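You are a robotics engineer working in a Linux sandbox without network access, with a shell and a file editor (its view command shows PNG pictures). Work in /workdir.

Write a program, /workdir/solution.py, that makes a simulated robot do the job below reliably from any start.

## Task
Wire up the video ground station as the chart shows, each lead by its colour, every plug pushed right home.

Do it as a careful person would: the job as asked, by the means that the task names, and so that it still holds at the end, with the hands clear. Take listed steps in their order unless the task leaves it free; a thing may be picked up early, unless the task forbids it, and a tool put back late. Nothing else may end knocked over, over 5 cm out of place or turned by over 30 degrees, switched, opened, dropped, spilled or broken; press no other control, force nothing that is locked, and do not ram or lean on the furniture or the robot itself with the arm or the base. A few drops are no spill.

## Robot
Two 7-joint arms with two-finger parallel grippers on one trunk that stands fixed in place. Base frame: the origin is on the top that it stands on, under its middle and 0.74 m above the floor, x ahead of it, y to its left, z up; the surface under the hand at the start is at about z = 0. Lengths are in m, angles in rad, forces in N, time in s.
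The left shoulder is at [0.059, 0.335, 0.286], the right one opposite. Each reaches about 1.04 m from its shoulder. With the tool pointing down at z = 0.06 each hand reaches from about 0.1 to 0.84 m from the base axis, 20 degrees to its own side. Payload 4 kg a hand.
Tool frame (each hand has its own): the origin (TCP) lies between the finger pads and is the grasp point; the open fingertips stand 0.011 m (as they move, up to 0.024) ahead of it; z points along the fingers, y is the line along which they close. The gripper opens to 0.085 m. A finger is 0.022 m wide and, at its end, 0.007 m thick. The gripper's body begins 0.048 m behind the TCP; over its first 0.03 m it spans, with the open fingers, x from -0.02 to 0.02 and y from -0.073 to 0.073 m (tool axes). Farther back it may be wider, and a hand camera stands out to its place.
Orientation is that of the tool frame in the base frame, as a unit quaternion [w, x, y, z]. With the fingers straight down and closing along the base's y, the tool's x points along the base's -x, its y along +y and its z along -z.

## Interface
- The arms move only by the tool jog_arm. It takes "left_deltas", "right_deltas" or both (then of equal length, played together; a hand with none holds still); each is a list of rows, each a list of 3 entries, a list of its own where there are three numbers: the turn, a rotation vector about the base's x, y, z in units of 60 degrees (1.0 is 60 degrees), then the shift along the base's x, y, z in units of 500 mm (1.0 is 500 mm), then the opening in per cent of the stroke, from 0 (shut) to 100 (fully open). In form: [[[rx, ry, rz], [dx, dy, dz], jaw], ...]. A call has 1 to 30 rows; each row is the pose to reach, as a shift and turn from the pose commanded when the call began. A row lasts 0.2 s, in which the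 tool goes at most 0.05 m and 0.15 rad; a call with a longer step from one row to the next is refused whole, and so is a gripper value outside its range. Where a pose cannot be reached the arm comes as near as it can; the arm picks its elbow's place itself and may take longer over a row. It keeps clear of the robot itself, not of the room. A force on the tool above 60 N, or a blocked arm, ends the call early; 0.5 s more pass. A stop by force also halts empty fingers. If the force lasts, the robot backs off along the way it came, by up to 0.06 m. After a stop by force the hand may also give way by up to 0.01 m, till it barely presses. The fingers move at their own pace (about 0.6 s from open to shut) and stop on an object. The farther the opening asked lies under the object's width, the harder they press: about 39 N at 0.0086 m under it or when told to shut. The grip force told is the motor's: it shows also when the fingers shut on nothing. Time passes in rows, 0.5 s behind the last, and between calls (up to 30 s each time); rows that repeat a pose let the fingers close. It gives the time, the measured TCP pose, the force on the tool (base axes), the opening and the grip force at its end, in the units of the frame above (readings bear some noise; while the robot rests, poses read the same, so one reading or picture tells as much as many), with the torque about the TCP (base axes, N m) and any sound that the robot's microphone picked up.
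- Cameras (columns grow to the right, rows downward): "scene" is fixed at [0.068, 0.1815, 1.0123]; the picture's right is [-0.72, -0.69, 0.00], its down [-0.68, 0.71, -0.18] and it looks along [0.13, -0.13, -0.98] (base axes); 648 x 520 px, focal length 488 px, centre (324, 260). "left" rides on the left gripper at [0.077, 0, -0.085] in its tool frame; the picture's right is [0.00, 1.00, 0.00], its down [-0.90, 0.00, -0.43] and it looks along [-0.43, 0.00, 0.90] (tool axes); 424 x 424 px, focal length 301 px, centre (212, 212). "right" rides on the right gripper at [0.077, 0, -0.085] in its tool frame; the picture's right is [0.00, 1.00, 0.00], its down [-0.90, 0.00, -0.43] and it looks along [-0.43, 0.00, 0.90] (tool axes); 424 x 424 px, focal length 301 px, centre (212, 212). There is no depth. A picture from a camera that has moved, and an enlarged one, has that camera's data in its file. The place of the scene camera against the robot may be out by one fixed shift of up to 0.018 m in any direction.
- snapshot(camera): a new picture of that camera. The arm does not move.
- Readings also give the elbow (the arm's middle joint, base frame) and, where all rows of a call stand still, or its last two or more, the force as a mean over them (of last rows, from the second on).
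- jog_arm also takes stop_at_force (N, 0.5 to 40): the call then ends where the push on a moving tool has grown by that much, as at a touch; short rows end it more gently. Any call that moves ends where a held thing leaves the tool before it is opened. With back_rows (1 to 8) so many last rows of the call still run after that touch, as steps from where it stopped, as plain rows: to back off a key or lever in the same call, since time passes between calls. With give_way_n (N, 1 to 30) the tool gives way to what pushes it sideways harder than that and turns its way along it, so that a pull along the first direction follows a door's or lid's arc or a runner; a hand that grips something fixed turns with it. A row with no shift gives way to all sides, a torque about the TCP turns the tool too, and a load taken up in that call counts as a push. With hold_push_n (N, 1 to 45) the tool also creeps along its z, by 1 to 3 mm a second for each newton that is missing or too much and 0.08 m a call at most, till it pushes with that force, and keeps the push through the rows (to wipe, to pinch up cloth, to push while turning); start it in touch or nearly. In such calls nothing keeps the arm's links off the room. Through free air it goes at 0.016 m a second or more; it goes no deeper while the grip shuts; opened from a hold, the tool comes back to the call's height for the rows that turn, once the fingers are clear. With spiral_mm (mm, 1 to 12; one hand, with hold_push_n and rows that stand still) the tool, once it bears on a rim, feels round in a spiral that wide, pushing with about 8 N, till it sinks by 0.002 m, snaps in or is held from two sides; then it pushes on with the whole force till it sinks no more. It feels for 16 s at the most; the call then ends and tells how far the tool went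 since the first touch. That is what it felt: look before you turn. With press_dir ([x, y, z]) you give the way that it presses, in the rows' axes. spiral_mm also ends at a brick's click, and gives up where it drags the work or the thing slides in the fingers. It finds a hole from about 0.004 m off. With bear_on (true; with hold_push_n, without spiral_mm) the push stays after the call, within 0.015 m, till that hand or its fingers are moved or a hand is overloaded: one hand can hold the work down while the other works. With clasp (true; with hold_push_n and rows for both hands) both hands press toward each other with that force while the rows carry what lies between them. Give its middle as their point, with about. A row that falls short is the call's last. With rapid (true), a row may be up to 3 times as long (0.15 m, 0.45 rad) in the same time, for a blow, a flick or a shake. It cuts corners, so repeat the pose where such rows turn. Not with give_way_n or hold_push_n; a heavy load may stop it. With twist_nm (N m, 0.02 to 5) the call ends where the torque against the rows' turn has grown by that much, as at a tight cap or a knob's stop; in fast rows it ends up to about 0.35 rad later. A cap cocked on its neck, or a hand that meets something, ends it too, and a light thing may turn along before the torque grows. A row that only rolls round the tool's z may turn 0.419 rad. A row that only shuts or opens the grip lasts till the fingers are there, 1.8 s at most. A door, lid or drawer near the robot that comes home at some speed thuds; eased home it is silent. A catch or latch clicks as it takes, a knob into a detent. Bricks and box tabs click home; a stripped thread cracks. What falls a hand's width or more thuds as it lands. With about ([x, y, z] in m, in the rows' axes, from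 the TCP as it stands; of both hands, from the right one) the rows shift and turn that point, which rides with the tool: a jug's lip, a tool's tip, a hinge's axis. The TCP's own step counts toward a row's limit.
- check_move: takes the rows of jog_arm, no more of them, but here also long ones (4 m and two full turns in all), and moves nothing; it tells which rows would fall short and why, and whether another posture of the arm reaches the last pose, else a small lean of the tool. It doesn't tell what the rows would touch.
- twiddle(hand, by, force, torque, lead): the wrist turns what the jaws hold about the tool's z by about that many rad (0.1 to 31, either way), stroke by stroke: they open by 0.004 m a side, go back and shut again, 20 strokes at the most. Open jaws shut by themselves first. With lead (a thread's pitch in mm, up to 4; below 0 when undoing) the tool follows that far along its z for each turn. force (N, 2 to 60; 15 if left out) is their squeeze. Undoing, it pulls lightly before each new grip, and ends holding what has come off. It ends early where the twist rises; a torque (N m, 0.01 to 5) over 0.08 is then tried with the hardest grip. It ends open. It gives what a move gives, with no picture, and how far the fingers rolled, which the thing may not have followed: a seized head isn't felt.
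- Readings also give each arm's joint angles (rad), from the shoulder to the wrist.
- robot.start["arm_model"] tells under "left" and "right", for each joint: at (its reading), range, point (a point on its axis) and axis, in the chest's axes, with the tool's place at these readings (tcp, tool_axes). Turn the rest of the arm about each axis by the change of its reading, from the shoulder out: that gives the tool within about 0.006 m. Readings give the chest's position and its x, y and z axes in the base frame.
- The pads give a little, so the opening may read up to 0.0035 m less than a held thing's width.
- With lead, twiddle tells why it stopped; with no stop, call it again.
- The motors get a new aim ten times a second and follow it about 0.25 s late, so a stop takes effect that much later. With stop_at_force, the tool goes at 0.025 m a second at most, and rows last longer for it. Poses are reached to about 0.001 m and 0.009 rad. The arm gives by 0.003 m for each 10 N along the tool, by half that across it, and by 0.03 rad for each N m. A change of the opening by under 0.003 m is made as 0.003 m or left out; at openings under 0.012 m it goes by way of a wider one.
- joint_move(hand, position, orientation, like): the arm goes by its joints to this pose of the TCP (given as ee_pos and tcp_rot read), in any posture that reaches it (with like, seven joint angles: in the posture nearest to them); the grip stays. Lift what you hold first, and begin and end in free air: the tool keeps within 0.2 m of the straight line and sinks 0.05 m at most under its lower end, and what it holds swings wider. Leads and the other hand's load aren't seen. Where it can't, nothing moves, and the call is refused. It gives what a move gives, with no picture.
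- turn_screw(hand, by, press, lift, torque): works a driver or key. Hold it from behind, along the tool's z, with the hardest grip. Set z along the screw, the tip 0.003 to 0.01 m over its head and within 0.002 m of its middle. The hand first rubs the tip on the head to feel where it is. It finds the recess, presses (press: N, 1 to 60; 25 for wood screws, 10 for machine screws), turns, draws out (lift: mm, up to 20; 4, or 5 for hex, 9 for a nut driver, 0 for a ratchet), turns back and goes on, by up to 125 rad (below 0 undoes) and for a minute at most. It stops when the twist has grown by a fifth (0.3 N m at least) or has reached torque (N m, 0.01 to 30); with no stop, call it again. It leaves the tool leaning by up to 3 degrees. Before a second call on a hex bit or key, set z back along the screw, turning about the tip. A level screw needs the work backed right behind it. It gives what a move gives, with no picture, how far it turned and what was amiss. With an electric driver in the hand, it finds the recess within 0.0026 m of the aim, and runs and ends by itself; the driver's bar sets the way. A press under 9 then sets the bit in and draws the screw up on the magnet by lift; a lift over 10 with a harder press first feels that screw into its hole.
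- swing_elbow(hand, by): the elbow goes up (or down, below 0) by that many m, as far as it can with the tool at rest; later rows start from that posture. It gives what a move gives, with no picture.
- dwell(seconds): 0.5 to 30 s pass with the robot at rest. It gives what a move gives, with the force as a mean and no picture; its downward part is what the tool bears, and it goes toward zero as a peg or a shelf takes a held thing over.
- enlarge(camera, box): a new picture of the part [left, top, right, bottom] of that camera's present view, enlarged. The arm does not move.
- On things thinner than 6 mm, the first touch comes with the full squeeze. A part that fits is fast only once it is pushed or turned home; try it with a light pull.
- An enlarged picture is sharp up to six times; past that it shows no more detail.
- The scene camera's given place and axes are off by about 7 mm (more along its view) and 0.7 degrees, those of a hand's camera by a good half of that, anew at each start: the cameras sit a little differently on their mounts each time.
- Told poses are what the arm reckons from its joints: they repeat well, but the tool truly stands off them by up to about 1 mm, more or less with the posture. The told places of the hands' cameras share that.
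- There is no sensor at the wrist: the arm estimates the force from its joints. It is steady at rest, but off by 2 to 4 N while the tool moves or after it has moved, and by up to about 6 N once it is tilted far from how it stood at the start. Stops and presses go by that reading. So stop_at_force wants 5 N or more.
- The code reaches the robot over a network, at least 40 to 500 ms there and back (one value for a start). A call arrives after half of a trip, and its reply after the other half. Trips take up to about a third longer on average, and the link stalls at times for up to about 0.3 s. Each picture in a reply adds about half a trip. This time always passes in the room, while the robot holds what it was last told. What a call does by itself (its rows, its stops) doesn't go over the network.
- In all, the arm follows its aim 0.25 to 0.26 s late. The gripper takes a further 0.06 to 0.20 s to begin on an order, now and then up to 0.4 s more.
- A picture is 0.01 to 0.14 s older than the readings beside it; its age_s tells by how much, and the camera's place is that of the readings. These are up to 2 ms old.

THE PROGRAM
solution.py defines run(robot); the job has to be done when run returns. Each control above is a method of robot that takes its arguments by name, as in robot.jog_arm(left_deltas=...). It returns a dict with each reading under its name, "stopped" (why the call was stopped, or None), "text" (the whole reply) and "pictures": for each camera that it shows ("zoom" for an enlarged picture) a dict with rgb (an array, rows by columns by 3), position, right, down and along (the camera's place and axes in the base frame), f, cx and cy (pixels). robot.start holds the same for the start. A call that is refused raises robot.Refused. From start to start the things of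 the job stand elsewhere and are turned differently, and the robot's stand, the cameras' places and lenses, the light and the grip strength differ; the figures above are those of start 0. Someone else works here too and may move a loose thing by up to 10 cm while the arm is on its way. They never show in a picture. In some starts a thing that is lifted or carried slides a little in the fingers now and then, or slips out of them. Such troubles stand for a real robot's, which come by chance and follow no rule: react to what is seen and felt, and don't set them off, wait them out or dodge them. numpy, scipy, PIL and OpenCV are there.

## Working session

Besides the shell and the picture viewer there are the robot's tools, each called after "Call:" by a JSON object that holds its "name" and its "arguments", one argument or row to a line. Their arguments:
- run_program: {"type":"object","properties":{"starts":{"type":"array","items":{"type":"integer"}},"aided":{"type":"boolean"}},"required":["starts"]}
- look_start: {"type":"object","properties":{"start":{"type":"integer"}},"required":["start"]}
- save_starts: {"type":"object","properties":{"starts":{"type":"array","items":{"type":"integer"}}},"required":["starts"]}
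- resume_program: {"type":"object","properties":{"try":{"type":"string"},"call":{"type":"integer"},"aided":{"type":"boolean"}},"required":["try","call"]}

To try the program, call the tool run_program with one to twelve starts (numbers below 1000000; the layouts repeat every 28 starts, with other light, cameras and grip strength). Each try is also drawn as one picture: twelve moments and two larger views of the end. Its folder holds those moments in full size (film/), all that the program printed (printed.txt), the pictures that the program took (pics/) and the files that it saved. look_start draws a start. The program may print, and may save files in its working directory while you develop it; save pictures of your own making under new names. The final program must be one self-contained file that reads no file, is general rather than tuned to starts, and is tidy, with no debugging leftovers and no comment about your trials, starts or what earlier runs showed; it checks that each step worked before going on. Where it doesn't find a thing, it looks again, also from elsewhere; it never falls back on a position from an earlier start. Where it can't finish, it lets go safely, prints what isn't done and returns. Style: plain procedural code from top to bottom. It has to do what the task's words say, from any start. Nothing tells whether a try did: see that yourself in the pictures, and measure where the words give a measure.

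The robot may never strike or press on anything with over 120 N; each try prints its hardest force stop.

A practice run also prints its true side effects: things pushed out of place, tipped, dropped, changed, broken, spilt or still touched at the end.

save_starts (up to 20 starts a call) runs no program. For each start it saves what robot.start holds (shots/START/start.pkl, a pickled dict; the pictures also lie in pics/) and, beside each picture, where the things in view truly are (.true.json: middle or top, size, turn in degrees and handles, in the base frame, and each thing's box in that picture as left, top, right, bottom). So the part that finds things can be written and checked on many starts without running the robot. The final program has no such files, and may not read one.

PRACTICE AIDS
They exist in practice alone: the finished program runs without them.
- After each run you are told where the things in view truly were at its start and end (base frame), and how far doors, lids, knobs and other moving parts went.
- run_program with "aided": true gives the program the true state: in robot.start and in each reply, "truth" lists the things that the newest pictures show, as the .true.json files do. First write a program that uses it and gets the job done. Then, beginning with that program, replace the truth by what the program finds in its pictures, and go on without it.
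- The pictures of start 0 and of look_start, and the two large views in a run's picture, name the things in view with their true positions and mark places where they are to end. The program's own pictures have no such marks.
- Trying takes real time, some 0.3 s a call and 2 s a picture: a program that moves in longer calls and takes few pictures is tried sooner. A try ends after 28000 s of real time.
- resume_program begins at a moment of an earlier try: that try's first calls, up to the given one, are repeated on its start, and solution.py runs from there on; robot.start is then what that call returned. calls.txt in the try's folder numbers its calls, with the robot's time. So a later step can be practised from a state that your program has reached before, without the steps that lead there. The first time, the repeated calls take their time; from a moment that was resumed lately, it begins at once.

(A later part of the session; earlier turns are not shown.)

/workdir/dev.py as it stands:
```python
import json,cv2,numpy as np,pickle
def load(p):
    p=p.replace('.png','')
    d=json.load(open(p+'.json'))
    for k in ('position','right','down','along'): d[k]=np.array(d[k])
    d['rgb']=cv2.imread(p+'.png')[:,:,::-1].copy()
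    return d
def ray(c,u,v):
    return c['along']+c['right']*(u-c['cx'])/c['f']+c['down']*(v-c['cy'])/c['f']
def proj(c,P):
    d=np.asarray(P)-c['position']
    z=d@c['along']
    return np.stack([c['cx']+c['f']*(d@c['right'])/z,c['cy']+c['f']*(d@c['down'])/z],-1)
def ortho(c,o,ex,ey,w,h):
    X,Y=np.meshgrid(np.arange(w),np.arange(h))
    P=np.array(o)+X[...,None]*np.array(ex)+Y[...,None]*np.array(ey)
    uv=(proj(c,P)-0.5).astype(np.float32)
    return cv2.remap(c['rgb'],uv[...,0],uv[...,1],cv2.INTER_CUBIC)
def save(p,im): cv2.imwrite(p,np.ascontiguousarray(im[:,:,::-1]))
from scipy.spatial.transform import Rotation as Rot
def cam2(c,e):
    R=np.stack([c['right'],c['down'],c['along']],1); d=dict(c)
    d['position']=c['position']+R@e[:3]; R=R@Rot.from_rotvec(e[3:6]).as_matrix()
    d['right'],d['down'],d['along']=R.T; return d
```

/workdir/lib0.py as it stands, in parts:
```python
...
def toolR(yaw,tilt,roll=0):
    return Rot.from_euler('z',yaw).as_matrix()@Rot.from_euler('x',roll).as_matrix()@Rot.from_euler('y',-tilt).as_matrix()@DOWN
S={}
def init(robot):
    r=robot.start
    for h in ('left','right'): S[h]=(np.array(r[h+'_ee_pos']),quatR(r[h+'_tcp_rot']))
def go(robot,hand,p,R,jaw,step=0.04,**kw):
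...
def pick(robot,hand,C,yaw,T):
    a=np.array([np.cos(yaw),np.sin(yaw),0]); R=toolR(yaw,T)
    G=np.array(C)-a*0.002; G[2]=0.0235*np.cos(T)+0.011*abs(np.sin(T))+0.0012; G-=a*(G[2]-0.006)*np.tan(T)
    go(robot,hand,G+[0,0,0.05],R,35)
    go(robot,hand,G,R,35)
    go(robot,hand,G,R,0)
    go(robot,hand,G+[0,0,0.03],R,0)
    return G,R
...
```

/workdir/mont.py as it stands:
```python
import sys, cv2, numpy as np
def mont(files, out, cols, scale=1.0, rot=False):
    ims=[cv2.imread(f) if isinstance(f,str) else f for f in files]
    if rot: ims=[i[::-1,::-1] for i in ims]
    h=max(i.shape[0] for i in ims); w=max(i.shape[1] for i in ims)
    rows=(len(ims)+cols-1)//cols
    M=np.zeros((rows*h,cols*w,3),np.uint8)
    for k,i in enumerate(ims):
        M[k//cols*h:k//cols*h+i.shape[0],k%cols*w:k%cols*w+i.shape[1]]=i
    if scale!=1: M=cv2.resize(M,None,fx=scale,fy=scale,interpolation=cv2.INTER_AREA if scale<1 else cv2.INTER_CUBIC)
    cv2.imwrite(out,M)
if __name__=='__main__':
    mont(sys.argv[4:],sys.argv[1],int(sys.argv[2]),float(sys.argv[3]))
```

View /workdir/v/a.png

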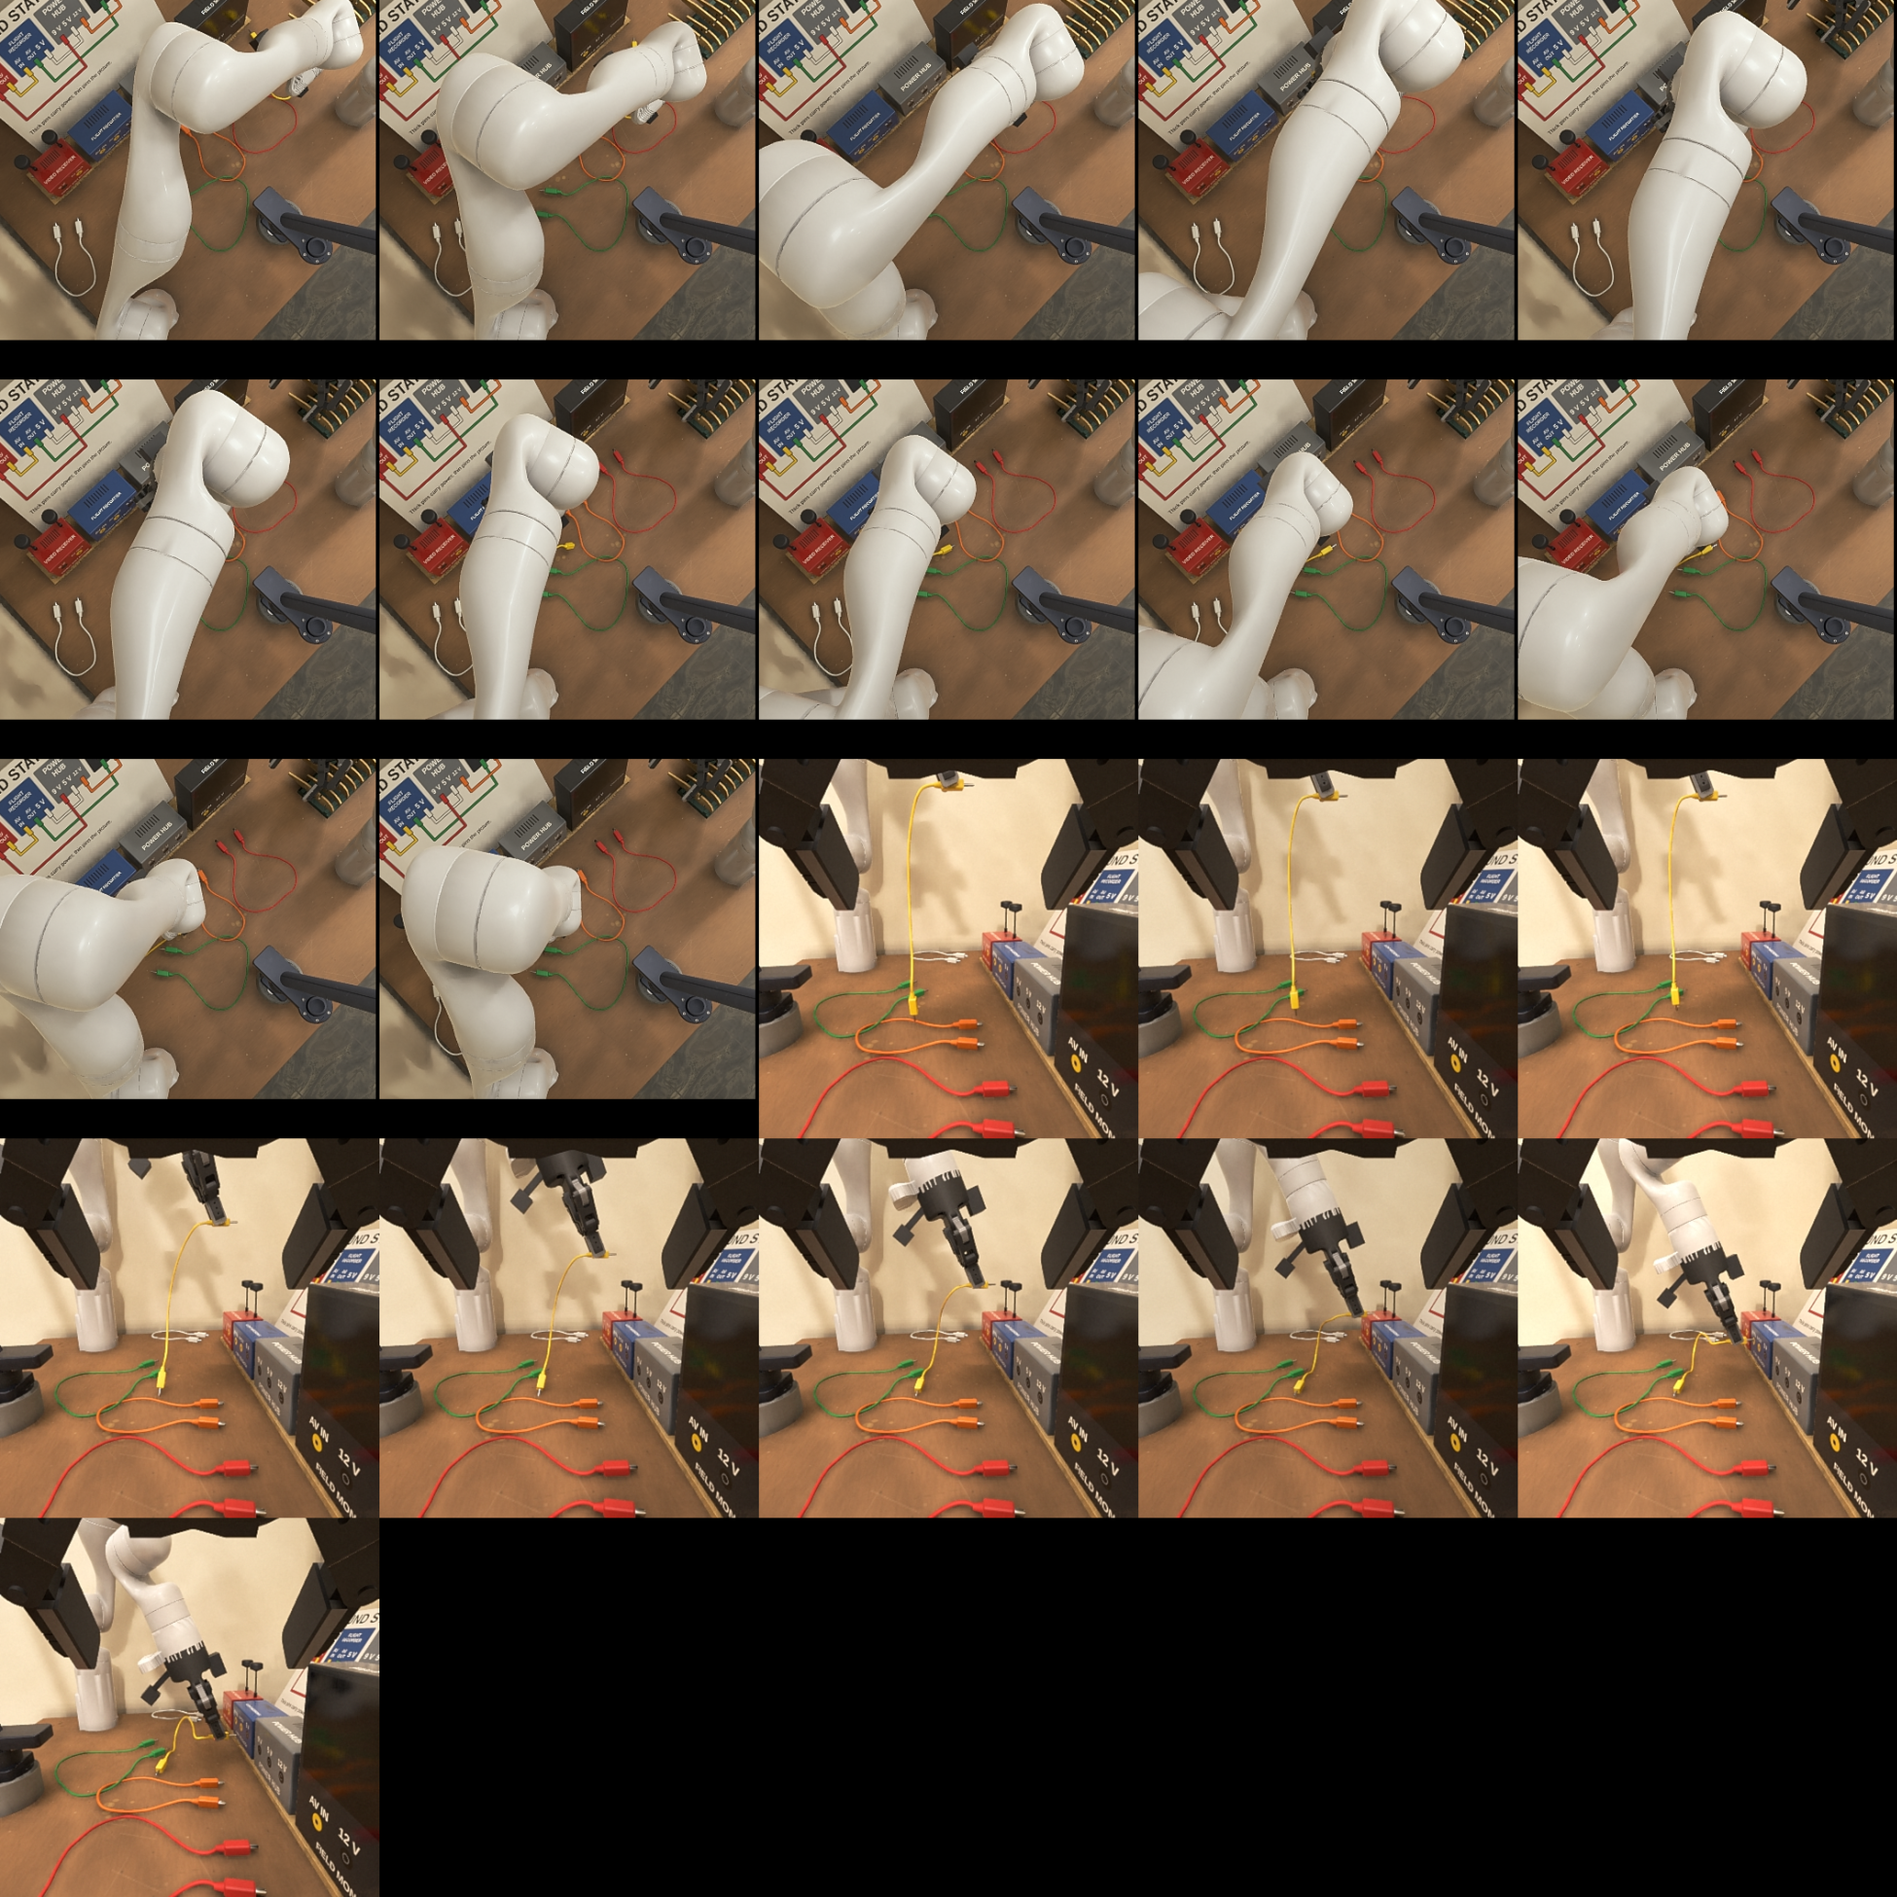

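```bash
cd /workdir; python3 - <<'E'
from dev import *
from lib0 import toolR
from mont import mont
e=pickle.load(open('e0.pkl','rb'))
ims=[]
for n,z in [('043',0.07),('037',0.15)]:
    c=cam2(load(f'runs/006_start0/pics/{n}_right'),e)
    R=toolR(0,np.radians(22)); P=np.array([0.33,0.08,z])
    px=0.0004
    im=ortho(c,P+R[:,0]*0.16-R[:,2]*0.36,-R[:,0]*px,R[:,2]*px,800,1050).copy()
    for u in range(0,800,50): cv2.line(im,(u,0),(u,1050),(0,255,255),1); cv2.putText(im,f'{160-u*0.4:.0f}',(u,20),0,0.5,(0,0,255))
    for v in range(0,1050,50): cv2.line(im,(0,v),(800,v),(0,255,255),1); cv2.putText(im,f'{-360+v*0.4:.0f}',(0,v),0,0.5,(0,0,255))
    ims.append(im[:,:,::-1])
mont(ims,'v/a.png',2)
E
cat > ik0.py <<'E'
import pickle,re,numpy as np
from lib0 import *
d=pickle.load(open('shots/0/start.pkl','rb'))
chest=np.array(d['chest position'])
def fk(h,q):
    m=d['arm_model'][h]; R=np.eye(3); t=np.zeros(3); P=[];A=[]
    for p,a,q0,qi in zip(m['point'],m['axis'],m['at'],q):
        p=R@np.array(p)+t; a=R@np.array(a); a/=np.linalg.norm(a); P.append(p+chest);A.append(a)
        r=Rot.from_rotvec(a*(qi-q0)).as_matrix(); R=r@R; t=r@(t-p)+p
    return R@np.array(m['tcp'])+t+chest,R@np.array(m['tool_axes']).T,np.array(P),np.array(A)
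def track(h,q,p,R,W=np.ones(7)):
    p0,R0,_,_=fk(h,q); w=Rot.from_matrix(R@R0.T).as_rotvec(); q=np.array(q,float)
    n=int(max(np.linalg.norm(p-p0)/0.01,np.linalg.norm(w)/0.03))+1
    for k in list(range(1,n+1))+[n]:
        a,b,P,A=fk(h,q); J=np.vstack([np.cross(A,a-P).T,A.T])
        e=np.r_[p0+(p-p0)*k/n-a,Rot.from_matrix(Rot.from_rotvec(w*k/n).as_matrix()@R0@b.T).as_rotvec()]
        q+=W*(J.T@np.linalg.solve((J*W)@J.T+1e-6*np.eye(6),e))
    return q
if __name__=='__main__':
  for h in ('left','right'):
    a,b,P,A=fk(h,np.zeros(7)); print(h,a.round(4),b.round(3)); print(P.round(4)); print(A.round(3))
  for run in ('004','005','006'):
    Q={h:np.array(d[h+'_joint angles']) for h in ('left','right')}
    for l in open(f'runs/{run}_start0/printed.txt'):
        if not l.startswith('go'): continue
        h=l.split()[1]; ls=[eval(x) for x in re.findall(r'\[[-0-9.]+, [^\]]*\]',l)]
        q=np.array([x for x in ls if len(x)==7][0]); p,R,_,_=fk(h,q)
        if abs(q-Q[h]).max()>0.1:
            print(h,p.round(3),(p-ls[0]).round(4),q,(track(h,Q[h],p,R)-q).round(2))
        Q[h]=q
E
python3 ik0.py
```

```text
left [0.06   0.3287 1.3305] [[-1. -0. -0.]
 [ 0. -1.  0.]
 [-0.  0.  1.]]
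[[0.06   0.33   0.1575]
 [0.06   0.3354 0.2858]
 [0.06   0.3418 0.4962]
 [0.06   0.3354 0.7066]
 [0.06   0.329  0.9151]
 [0.06   0.3288 1.021 ]
 [0.06   0.3287 1.1885]]
[[ 0.  0. -1.]
 [-0.  1.  0.]
 [-0.  0.  1.]
 [ 0.  1. -0.]
 [-0.  0.  1.]
 [ 0.  1. -0.]
 [-0.  0.  1.]]
right [ 0.06   -0.3285  1.3304] [[-1. -0.  0.]
 [ 0. -1.  0.]
 [ 0.  0.  1.]]
[[ 0.06   -0.33    0.1575]
 [ 0.06   -0.3354  0.2858]
 [ 0.06   -0.3417  0.4962]
 [ 0.06   -0.3354  0.7066]
 [ 0.0599 -0.3289  0.915 ]
 [ 0.06   -0.3288  1.0209]
 [ 0.0599 -0.3286  1.1884]]
[[ 0.  0.  1.]
 [-0.  1.  0.]
 [ 0. -0. -1.]
 [ 0.  1.  0.]
 [ 0.  0. -1.]
 [ 0.  1. -0.]
 [-0. -0. -1.]]
left [0.399 0.301 0.4  ] [-0.0001  0.0005 -0.0005] [-0.372  0.086 -0.501  1.484  0.04   1.583  3.014] [-0.  0. -0. -0.  0.  0. -0.]
right [ 0.374 -0.17   0.2  ] [-0.0006  0.0005 -0.0002] [ 0.236  0.154 -0.363  2.112  0.244  0.735  2.382] [ 0.01 -0.    0.01  0.   -0.   -0.    0.  ]
right [ 0.37 -0.1   0.12] [0.0003 0.0001 0.0005] [ 0.518  0.396 -0.291  2.128  0.501  0.545  1.943] [ 0.01 -0.    0.01  0.   -0.01 -0.    0.01]
right [ 0.37  -0.019  0.12 ] [-0.0007  0.0002  0.0003] [ 0.674  0.497 -0.302  1.943  0.504  0.663  1.817] [ 0.01 -0.    0.01  0.   -0.01 -0.    0.01]
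right [0.37  0.061 0.121] [-0.0002  0.0007  0.0008] [ 0.817  0.607 -0.278  1.721  0.473  0.787  1.773] [-0.02  0.   -0.03 -0.    0.02  0.01 -0.02]
right [0.37  0.14  0.121] [0.0001 0.0003 0.0004] [ 0.92   0.733 -0.283  1.47   0.475  0.92   1.733] [ 0.01 -0.    0.01  0.   -0.01 -0.    0.01]
right [0.369 0.22  0.119] [-0.0002  0.     -0.0004] [ 1.012  0.885 -0.288  1.154  0.468  1.089  1.74 ] [ 0.   -0.    0.01  0.   -0.01 -0.    0.  ]
right [0.37 0.27 0.12] [-0.0002  0.0001  0.0004] [ 1.065  1.005 -0.293  0.888  0.456  1.23   1.778] [ 0. -0.  0.  0. -0. -0.  0.]
right [0.299 0.201 0.251] [0.0002 0.0004 0.    ] [ 0.614  0.449 -0.71   1.789  0.658  0.459  2.649] [-0.01  0.   -0.01 -0.    0.01  0.   -0.01]
right [0.251 0.15  0.3  ] [ 0.0006 -0.0001  0.0001] [ 0.206  0.387 -0.728  2.334  0.88  -0.654  2.918] [-0.04  0.02 -0.06 -0.   -0.03  0.02  0.04]
right [0.301 0.2   0.25 ] [ 0.0008 -0.0003  0.0002] [ 1.78   0.773  1.009  1.227 -0.396  1.267  2.238] [ 0.08  0.11  0.28  0.   -0.24  0.09  0.15]
right [0.365 0.271 0.074] [-0.0003  0.0002 -0.0003] [ 1.6    1.121  0.881  1.08  -0.531  1.035  2.217] [ 0.    0.    0.01  0.   -0.01  0.    0.01]
right [0.364 0.209 0.075] [ 0.      0.0002 -0.0003] [ 1.655  1.018  0.885  1.37  -0.536  0.869  2.328] [-0.   -0.   -0.01 -0.    0.01 -0.   -0.  ]
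right [0.365 0.13  0.076] [-0.0003  0.0002  0.0005] [ 1.674  0.895  0.878  1.667 -0.546  0.684  2.464] [-0.   -0.   -0.01 -0.    0.01 -0.   -0.01]
right [0.364 0.052 0.074] [-0.0007  0.0012 -0.    ] [ 1.639  0.778  0.846  1.916 -0.552  0.51   2.59 ] [ 0.  0.  0.  0. -0.  0.  0.]
right [ 0.365 -0.021  0.075] [-0.0003 -0.0001  0.0003] [ 1.541  0.658  0.775  2.121 -0.518  0.337  2.691] [ 0.01  0.01  0.02  0.   -0.04  0.01  0.03]
right [ 0.365 -0.1    0.076] [ 0.0002 -0.0004  0.0003] [ 1.312  0.527  0.614  2.318 -0.33   0.138  2.66 ] [ 0.03  0.01  0.05  0.   -0.18  0.01  0.18]
right [ 0.362 -0.148  0.075] [ 0.0001  0.0004 -0.0001] [ 1.059  0.456  0.463  2.365 -0.136  0.152  2.63 ] [ 0.04  0.01  0.05  0.   -0.15  0.    0.15]
right [ 0.304 -0.002  0.15 ] [-0.0001  0.0002 -0.    ] [ 1.719  0.428  0.764  2.08  -0.044  0.562  2.136] [ 0.02  0.01  0.04  0.   -0.03  0.    0.03]
right [0.36  0.018 0.06 ] [ 0.0001 -0.0013 -0.0001] [ 1.457  0.684  0.565  2.025 -0.127  0.332  2.217] [ 0.01  0.    0.02  0.   -0.04  0.    0.03]
right [ 0.31  -0.006  0.1  ] [ 0.0002 -0.0004  0.0001] [ 1.653  0.543  0.696  2.145 -0.098  0.386  2.171] [-0.01 -0.   -0.01 -0.    0.02 -0.   -0.02]
right [ 0.311 -0.005  0.101] [0.0009 0.0002 0.0006] [ 0.227  0.539 -0.712  2.218  0.686  0.243  3.081] [ 0.1  -0.04  0.14  0.   -0.34 -0.04  0.34]
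right [0.305 0.04  0.04 ] [-0.0001  0.0005  0.0001] [ 0.581  0.668 -0.38   2.164  0.784  0.07   2.918] [ 0.   -0.    0.    0.   -0.02 -0.    0.02]
right [0.339 0.04  0.15 ] [-0.0004 -0.0003 -0.0006] [1.244 0.459 0.154 1.899 0.405 0.672 1.726] [ 0.12  0.01  0.17  0.   -0.12 -0.03  0.12]
left [0.399 0.299 0.4  ] [-0.0001 -0.0005  0.0003] [-0.37   0.084 -0.503  1.485  0.04   1.581  3.012] [-0.  0. -0. -0.  0.  0. -0.]
right [0.301 0.059 0.1  ] [ 0.0002 -0.0004  0.0003] [ 1.068  0.586 -0.267  1.939  0.848  0.714  1.178] [ 0.02 -0.    0.02  0.   -0.01 -0.01  0.01]
right [0.3   0.061 0.041] [-0.0002 -0.0003  0.0004] [ 1.164  0.703 -0.14   1.981  0.979  0.56   1.011] [-0.02  0.   -0.02 -0.    0.02  0.01 -0.01]
right [ 0.296 -0.005  0.067] [-0.0004  0.     -0.0001] [ 1.131  0.576 -0.126  2.147  0.984  0.538  0.937] [ 0. -0.  0.  0. -0. -0.  0.]
right [ 0.295 -0.004  0.027] [0.0001 0.0005 0.0006] [ 1.201  0.677 -0.035  2.162  1.124  0.44   0.768] [ 0. -0.  0.  0. -0. -0.  0.]
right [ 0.295 -0.006  0.072] [ 0.0001 -0.0004  0.0002] [ 1.119  0.564 -0.145  2.145  0.974  0.557  0.942] [ 0. -0.  0.  0. -0. -0.  0.]
right [ 0.336 -0.073  0.07 ] [-0.0001 -0.0005 -0.0003] [1.016 0.503 0.009 2.311 1.227 0.339 0.956] [-0.02  0.   -0.02 -0.    0.01  0.01 -0.01]
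right [ 0.357 -0.074  0.126] [ 0.0003 -0.0002 -0.0002] [ 0.86   0.367 -0.143  2.243  0.962  0.487  1.292] [-0.  0. -0. -0.  0.  0. -0.]
right [ 0.3   -0.451  0.4  ] [-0.0001 -0.0004  0.0003] [ 1.091 -0.426  1.014  1.684  0.353  1.684  3.063] [-1.32  0.31 -0.8  -0.02 -0.34 -0.09  0.52]
left [0.28 0.05 0.3 ] [ 0.0006 -0.0001  0.    ] [ 0.284  0.152 -0.787  1.772  0.208  1.22   2.014] [-0.  0. -0. -0.  0.  0. -0.]
left [ 0.28  -0.2    0.149] [ 0.0003 -0.0001  0.0003] [ 1.079  0.787 -0.539  1.401  0.841  1.159  1.257] [ 0. -0.  0.  0. -0. -0.  0.]
left [ 0.346 -0.238  0.079] [0.0008 0.0003 0.0011] [ 1.005  0.949 -0.515  1.323  0.958  0.997  1.435] [-0.  0. -0. -0.  0.  0. -0.]
left [ 0.28  -0.199  0.1  ] [ 0.0009  0.0004 -0.    ] [ 1.103  0.845 -0.49   1.459  0.89   1.056  1.18 ] [-0.  0. -0. -0.  0.  0. -0.]
left [ 0.28  -0.099  0.149] [ 0.0003  0.0005 -0.0005] [ 0.97   0.597 -0.539  1.775  0.85   0.979  1.173] [-0.  0. -0. -0.  0.  0. -0.]
left [ 0.28  -0.048  0.25 ] [ 0.0002  0.0004 -0.0001] [ 0.817  0.354 -0.642  1.777  0.665  1.115  1.405] [ 0. -0.  0.  0. -0. -0.  0.]
left [0.28  0.001 0.36 ] [-0.0001 -0.0002  0.0002] [ 0.66   0.131 -0.681  1.651  0.468  1.321  1.707] [ 0. -0.  0.  0. -0. -0.  0.]
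right [ 0.262 -0.259  0.229] [-0.0004  0.0004 -0.0001] [ 2.063 -1.827  0.438  2.393  0.763  1.607  3.065] [-0.48  0.41  0.61  0.01 -0.18 -0.54  0.69]
left [0.28 0.05 0.36] [-0.0001 -0.0005  0.0001] [ 0.559 -0.01  -0.635  1.768  0.367  1.255  1.854] [ 0. -0.  0.  0. -0.  0. -0.]
left [0.33 0.08 0.3 ] [-0.0002 -0.0003  0.0004] [ 0.473  0.026 -0.548  1.939  0.401  1.011  1.936] [-0.  0. -0. -0.  0.  0. -0.]
left [0.33 0.08 0.25] [-0.      0.0001 -0.0001] [ 0.499  0.096 -0.553  2.053  0.504  0.873  1.794] [ 0. -0.  0.  0. -0. -0.  0.]
left [0.329 0.08  0.2  ] [-0.0001  0.0002 -0.0002] [ 0.553  0.192 -0.531  2.154  0.663  0.744  1.595] [ 0. -0.  0.  0. -0. -0.  0.]
left [0.33 0.08 0.15] [-0.     -0.0004  0.0001] [ 0.641  0.304 -0.457  2.239  0.878  0.623  1.346] [ 0. -0.  0.  0. -0. -0.  0.]
left [0.329 0.08  0.1  ] [-0.0004  0.0004 -0.    ] [ 0.752  0.428 -0.337  2.306  1.154  0.515  1.044] [ 0. -0.  0.  0. -0. -0.  0.]
left [0.33  0.081 0.069] [-0.0002  0.0001 -0.0003] [ 0.913  0.501 -0.129  2.337  1.332  0.398  0.85 ] [-0.09  0.01 -0.12 -0.    0.04  0.06 -0.03]
```

View /workdir/v/a.png

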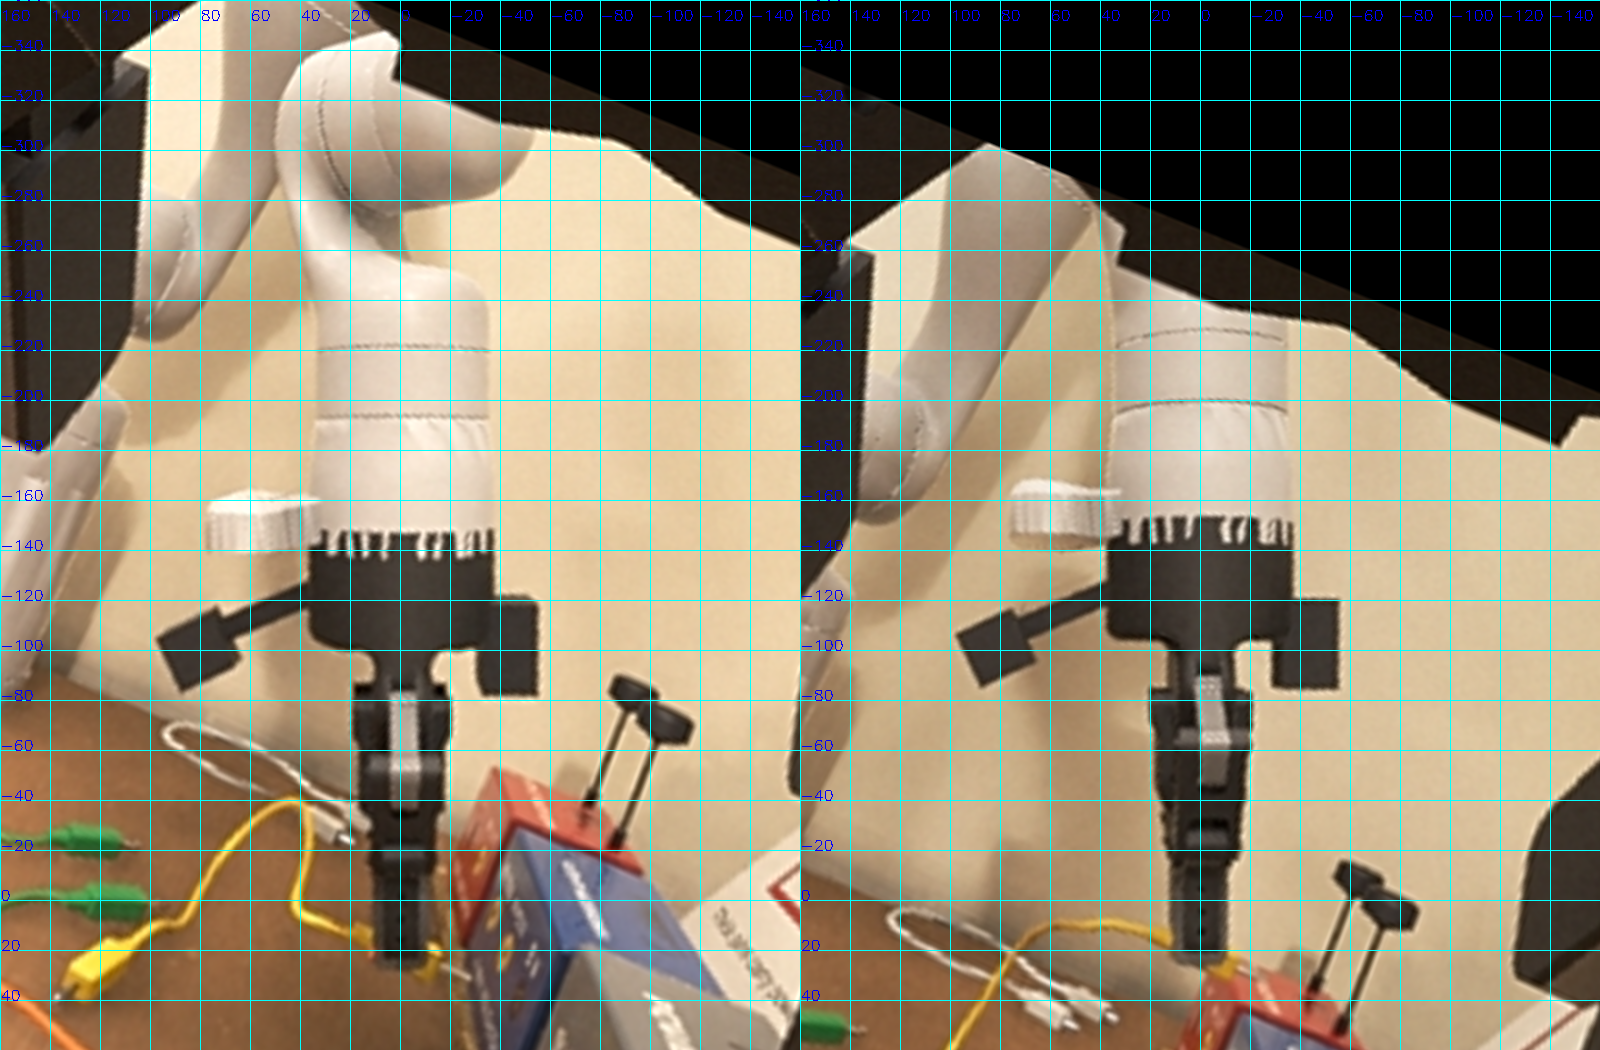

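```bash
cd /workdir; cat lib0.py > solution.py; cat >> solution.py <<'E'
def tr(robot,col,cam='right'):
    r=robot.snapshot(camera=cam)
    print('   ',[(t['centre'],t.get('yaw'),t.get('tilt')) for t in r['truth'] if col in t['name'] and 'plug' in t['name']])
def run(robot):
    init(robot)
    T=np.radians(12)
    go(robot,'left',[0.33,0.25,0.58],toolR(0.3,0.0),100)
    go(robot,'right',[0.25,0.05,0.15],toolR(0,T),100)
    yaw=np.radians(38); a=np.array([np.cos(yaw),np.sin(yaw),0])
    C=np.array([0.225,0.121,0.006])-a*0.0025
    G,R=pick(robot,'right',C,yaw,T)
    off=R.T@(C+a*0.028-G)
    R=toolR(0,T); sock=np.array([0.39,0.125,0.048]); P=sock-R@off
    go(robot,'right',P-[0.02,0,0],R,0); tr(robot,'green')
    robot.enlarge(camera='right',box=[152,190,272,310])
    for dy,dz in [(0,0),(1,0),(2,0),(3,0),(4,0),(-2,0),(-3,0),(0,2),(0,3),(0,-2),(0,-3),(0,-4)]:
        print('OFFSET',dy,dz)
        o=np.array([0,dy,dz])*0.001
        go(robot,'right',P+o-[0.004,0,0],R,0)
        go(robot,'right',P+o+[0.007,0,0],R,0,step=0.002,stop_at_force=10); tr(robot,'green')
        go(robot,'right',P+o-[0.004,0,0],R,0)
    o=np.array([0,0.004,0.001])
    go(robot,'right',P+o-[0.002,0,0],R,0)
    r=robot.jog_arm(right_deltas=[[[0,0,0],[0,0,0],0]]*5,hold_push_n=22,spiral_mm=6,press_dir=[1,0,0])
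    print(r['text']); tr(robot,'green')
    S['right']=(np.array(r['right_ee_pos']),R)
    p=S['right'][0].copy()
    for k in range(1,8):
        go(robot,'right',p-[0.002*k,0,0],R,0,step=0.002); tr(robot,'green')
    go(robot,'right',P-[0.004,0,0],R,0)
    r=go(robot,'right',P+[0.02,0,0],R,0,step=0.002,stop_at_force=28); tr(robot,'green'); print(r['text'])
E
```

```text
(no output)
```

Call:
{"name": "run_program", "arguments": {
  "starts": [0],
  "aided": true
}}

```text
start 0: the program ran to its end; ended at 77 s after 77 calls; force stops 0; side effects: gs green lead b is still touched; picture: runs/007_start0/film.png
truly, at the start (base frame, m): white power lead middle [0.249, 0.396, 0.003]; white power plug middle [0.339, 0.367, 0.006], turned -123.0 degrees; white power plug middle [0.312, 0.325, 0.006], turned -123.0 degrees; green video lead middle [0.114, 0.078, 0.003]; green video plug middle [0.201, 0.173, 0.006], turned -54.0 degrees; green video plug middle [0.225, 0.121, 0.006], turned -52.0 degrees; orange power lead middle [0.203, -0.017, 0.004]; orange power plug middle [0.306, -0.006, 0.006], turned -95.0 degrees; orange power plug middle [0.298, -0.056, 0.006], turned -101.0 degrees; red power lead middle [0.194, -0.149, 0.002]; red power plug middle [0.316, -0.139, 0.006], turned -94.0 degrees; red power plug middle [0.307, -0.188, 0.006], turned -100.0 degrees; yellow video lead middle [0.262, -0.251, 0.003]; yellow video plug middle [0.358, -0.24, 0.006], turned -99.0 degrees; yellow video plug middle [0.35, -0.29, 0.006], turned -99.0 degrees; wiring chart middle [0.586, 0.06, 0.133], turned -90.0 degrees
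truly, at the end (base frame, m): white power lead middle [0.249, 0.396, 0.003]; white power plug middle [0.339, 0.367, 0.006], turned -123.0 degrees; white power plug middle [0.312, 0.325, 0.006], turned -123.0 degrees; green video lead middle [0.182, 0.094, 0.012]; green video plug middle [0.201, 0.173, 0.006], turned -55.0 degrees; green video plug middle [0.374, 0.125, 0.049], turned -90.0 degrees; orange power lead middle [0.208, -0.002, 0.003]; orange power plug middle [0.308, -0.006, 0.006], turned -108.0 degrees; orange power plug middle [0.298, -0.055, 0.006], turned -104.0 degrees; red power lead middle [0.194, -0.149, 0.002]; red power plug middle [0.316, -0.139, 0.006], turned -94.0 degrees; red power plug middle [0.307, -0.188, 0.006], turned -100.0 degrees; yellow video lead middle [0.262, -0.251, 0.003]; yellow video plug middle [0.358, -0.24, 0.006], turned -99.0 degrees; yellow video plug middle [0.35, -0.29, 0.006], turned -99.0 degrees; wiring chart middle [0.586, 0.06, 0.133], turned -90.0 degrees
.002] [6.8, 2.7, -3.0] 0.012 [0.831, 0.808, -0.387, 1.552, 0.614, 0.829, 1.625] [0.268, -0.1111, 0.5779]   0.7
    [([0.201, 0.173, 0.006], -55.0, 90), ([0.378, 0.125, 0.049], -90.0, 89)]
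go right [0.3623 0.1245 0.0696] -> [0.368, 0.1245, 0.0697] [0.002 0.027 0.002] [6.7, 3.2, -2.4] 0.012 [0.833, 0.806, -0.387, 1.555, 0.614, 0.827, 1.621] [0.2672, -0.1102, 0.5792]   1.3
    [([0.201, 0.173, 0.006], -55.0, 90), ([0.376, 0.125, 0.049], -90.0, 88)]
go right [0.3603 0.1245 0.0696] -> [0.3618, 0.1246, 0.0698] [-0.     0.031  0.004] [2.6, 1.3, 0.3] 0.012 [0.838, 0.803, -0.391, 1.56, 0.609, 0.831, 1.618] [0.266, -0.1101, 0.5801]   1.4
    [([0.201, 0.173, 0.006], -55.0, 90), ([0.37, 0.125, 0.049], -90.0, 88)]
go right [0.3583 0.1245 0.0696] -> [0.3587, 0.1246, 0.0698] [-0.002  0.035  0.004] [-0.6, 0.1, -0.1] 0.012 [0.841, 0.801, -0.393, 1.564, 0.607, 0.831, 1.614] [0.265, -0.1099, 0.5799] pop  1.3
    [([0.201, 0.173, 0.006], -55.0, 90), ([0.366, 0.125, 0.049], -90.0, 88)]
go right [0.3563 0.1245 0.0696] -> [0.3567, 0.1246, 0.0698] [-0.002  0.035  0.004] [-0.7, 1.3, -0.6] 0.012 [0.845, 0.799, -0.393, 1.569, 0.609, 0.829, 1.609] [0.2639, -0.1098, 0.5811]   1.1
    [([0.201, 0.173, 0.006], -55.0, 90), ([0.365, 0.125, 0.049], -90.0, 88)]
go right [0.3516 0.125  0.0685] -> [0.352, 0.125, 0.0687] [-0.002  0.035  0.004] [-1.6, 0.8, -0.6] 0.012 [0.853, 0.799, -0.391, 1.576, 0.609, 0.824, 1.599] [0.2619, -0.1081, 0.5809]   1.2
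go right [0.3756 0.125  0.0685] -> [0.3663, 0.1248, 0.0701] [-0.009  0.047  0.005] [-15.9, -5.3, 6.4] 0.012 [0.82, 0.815, -0.405, 1.534, 0.597, 0.857, 1.648] [0.2719, -0.1109, 0.576]   4.2
    [([0.201, 0.173, 0.006], -55.0, 90), ([0.374, 0.125, 0.049], -90.0, 87)]
t: 76.4
left_ee_pos: [0.3449, 0.2393, 0.5431]
left_tcp_rot: [0.003, -0.124, 0.992, -0.003]
left_wrist_force: [-0.2, -0.9, -0.2]
left_ft_torque: [-0.16, 0.24, -0.04]
left_width: 0.0853
left_finger_force: 0.1
left_joint angles: [0.093, 0.051, -0.229, 1.037, 0.009, 2.047, 2.576]
left_elbow: [0.0811, 0.334, 0.706]
right_ee_pos: [0.3663, 0.1248, 0.0701]
right_tcp_rot: [0.081, -0.003, 0.997, -0.004]
right_wrist_force: [-15.9, -5.3, 6.4]
right_ft_torque: [-0.15, -0.13, -0.33]
right_width: 0.012
right_finger_force: 37.9
right_joint angles: [0.82, 0.815, -0.405, 1.534, 0.597, 0.857, 1.648]
right_elbow: [0.2719, -0.1109, 0.576]
right joints allow a turn about the tool's z of: [5.934, -1.745]
chest position: [-0.0, 0.0, 0.2858]
chest axes: [[1.0, 0.0, 0.0001], [0.0, 1.0, 0.0], [-0.0001, 0.0, 1.0]]
```

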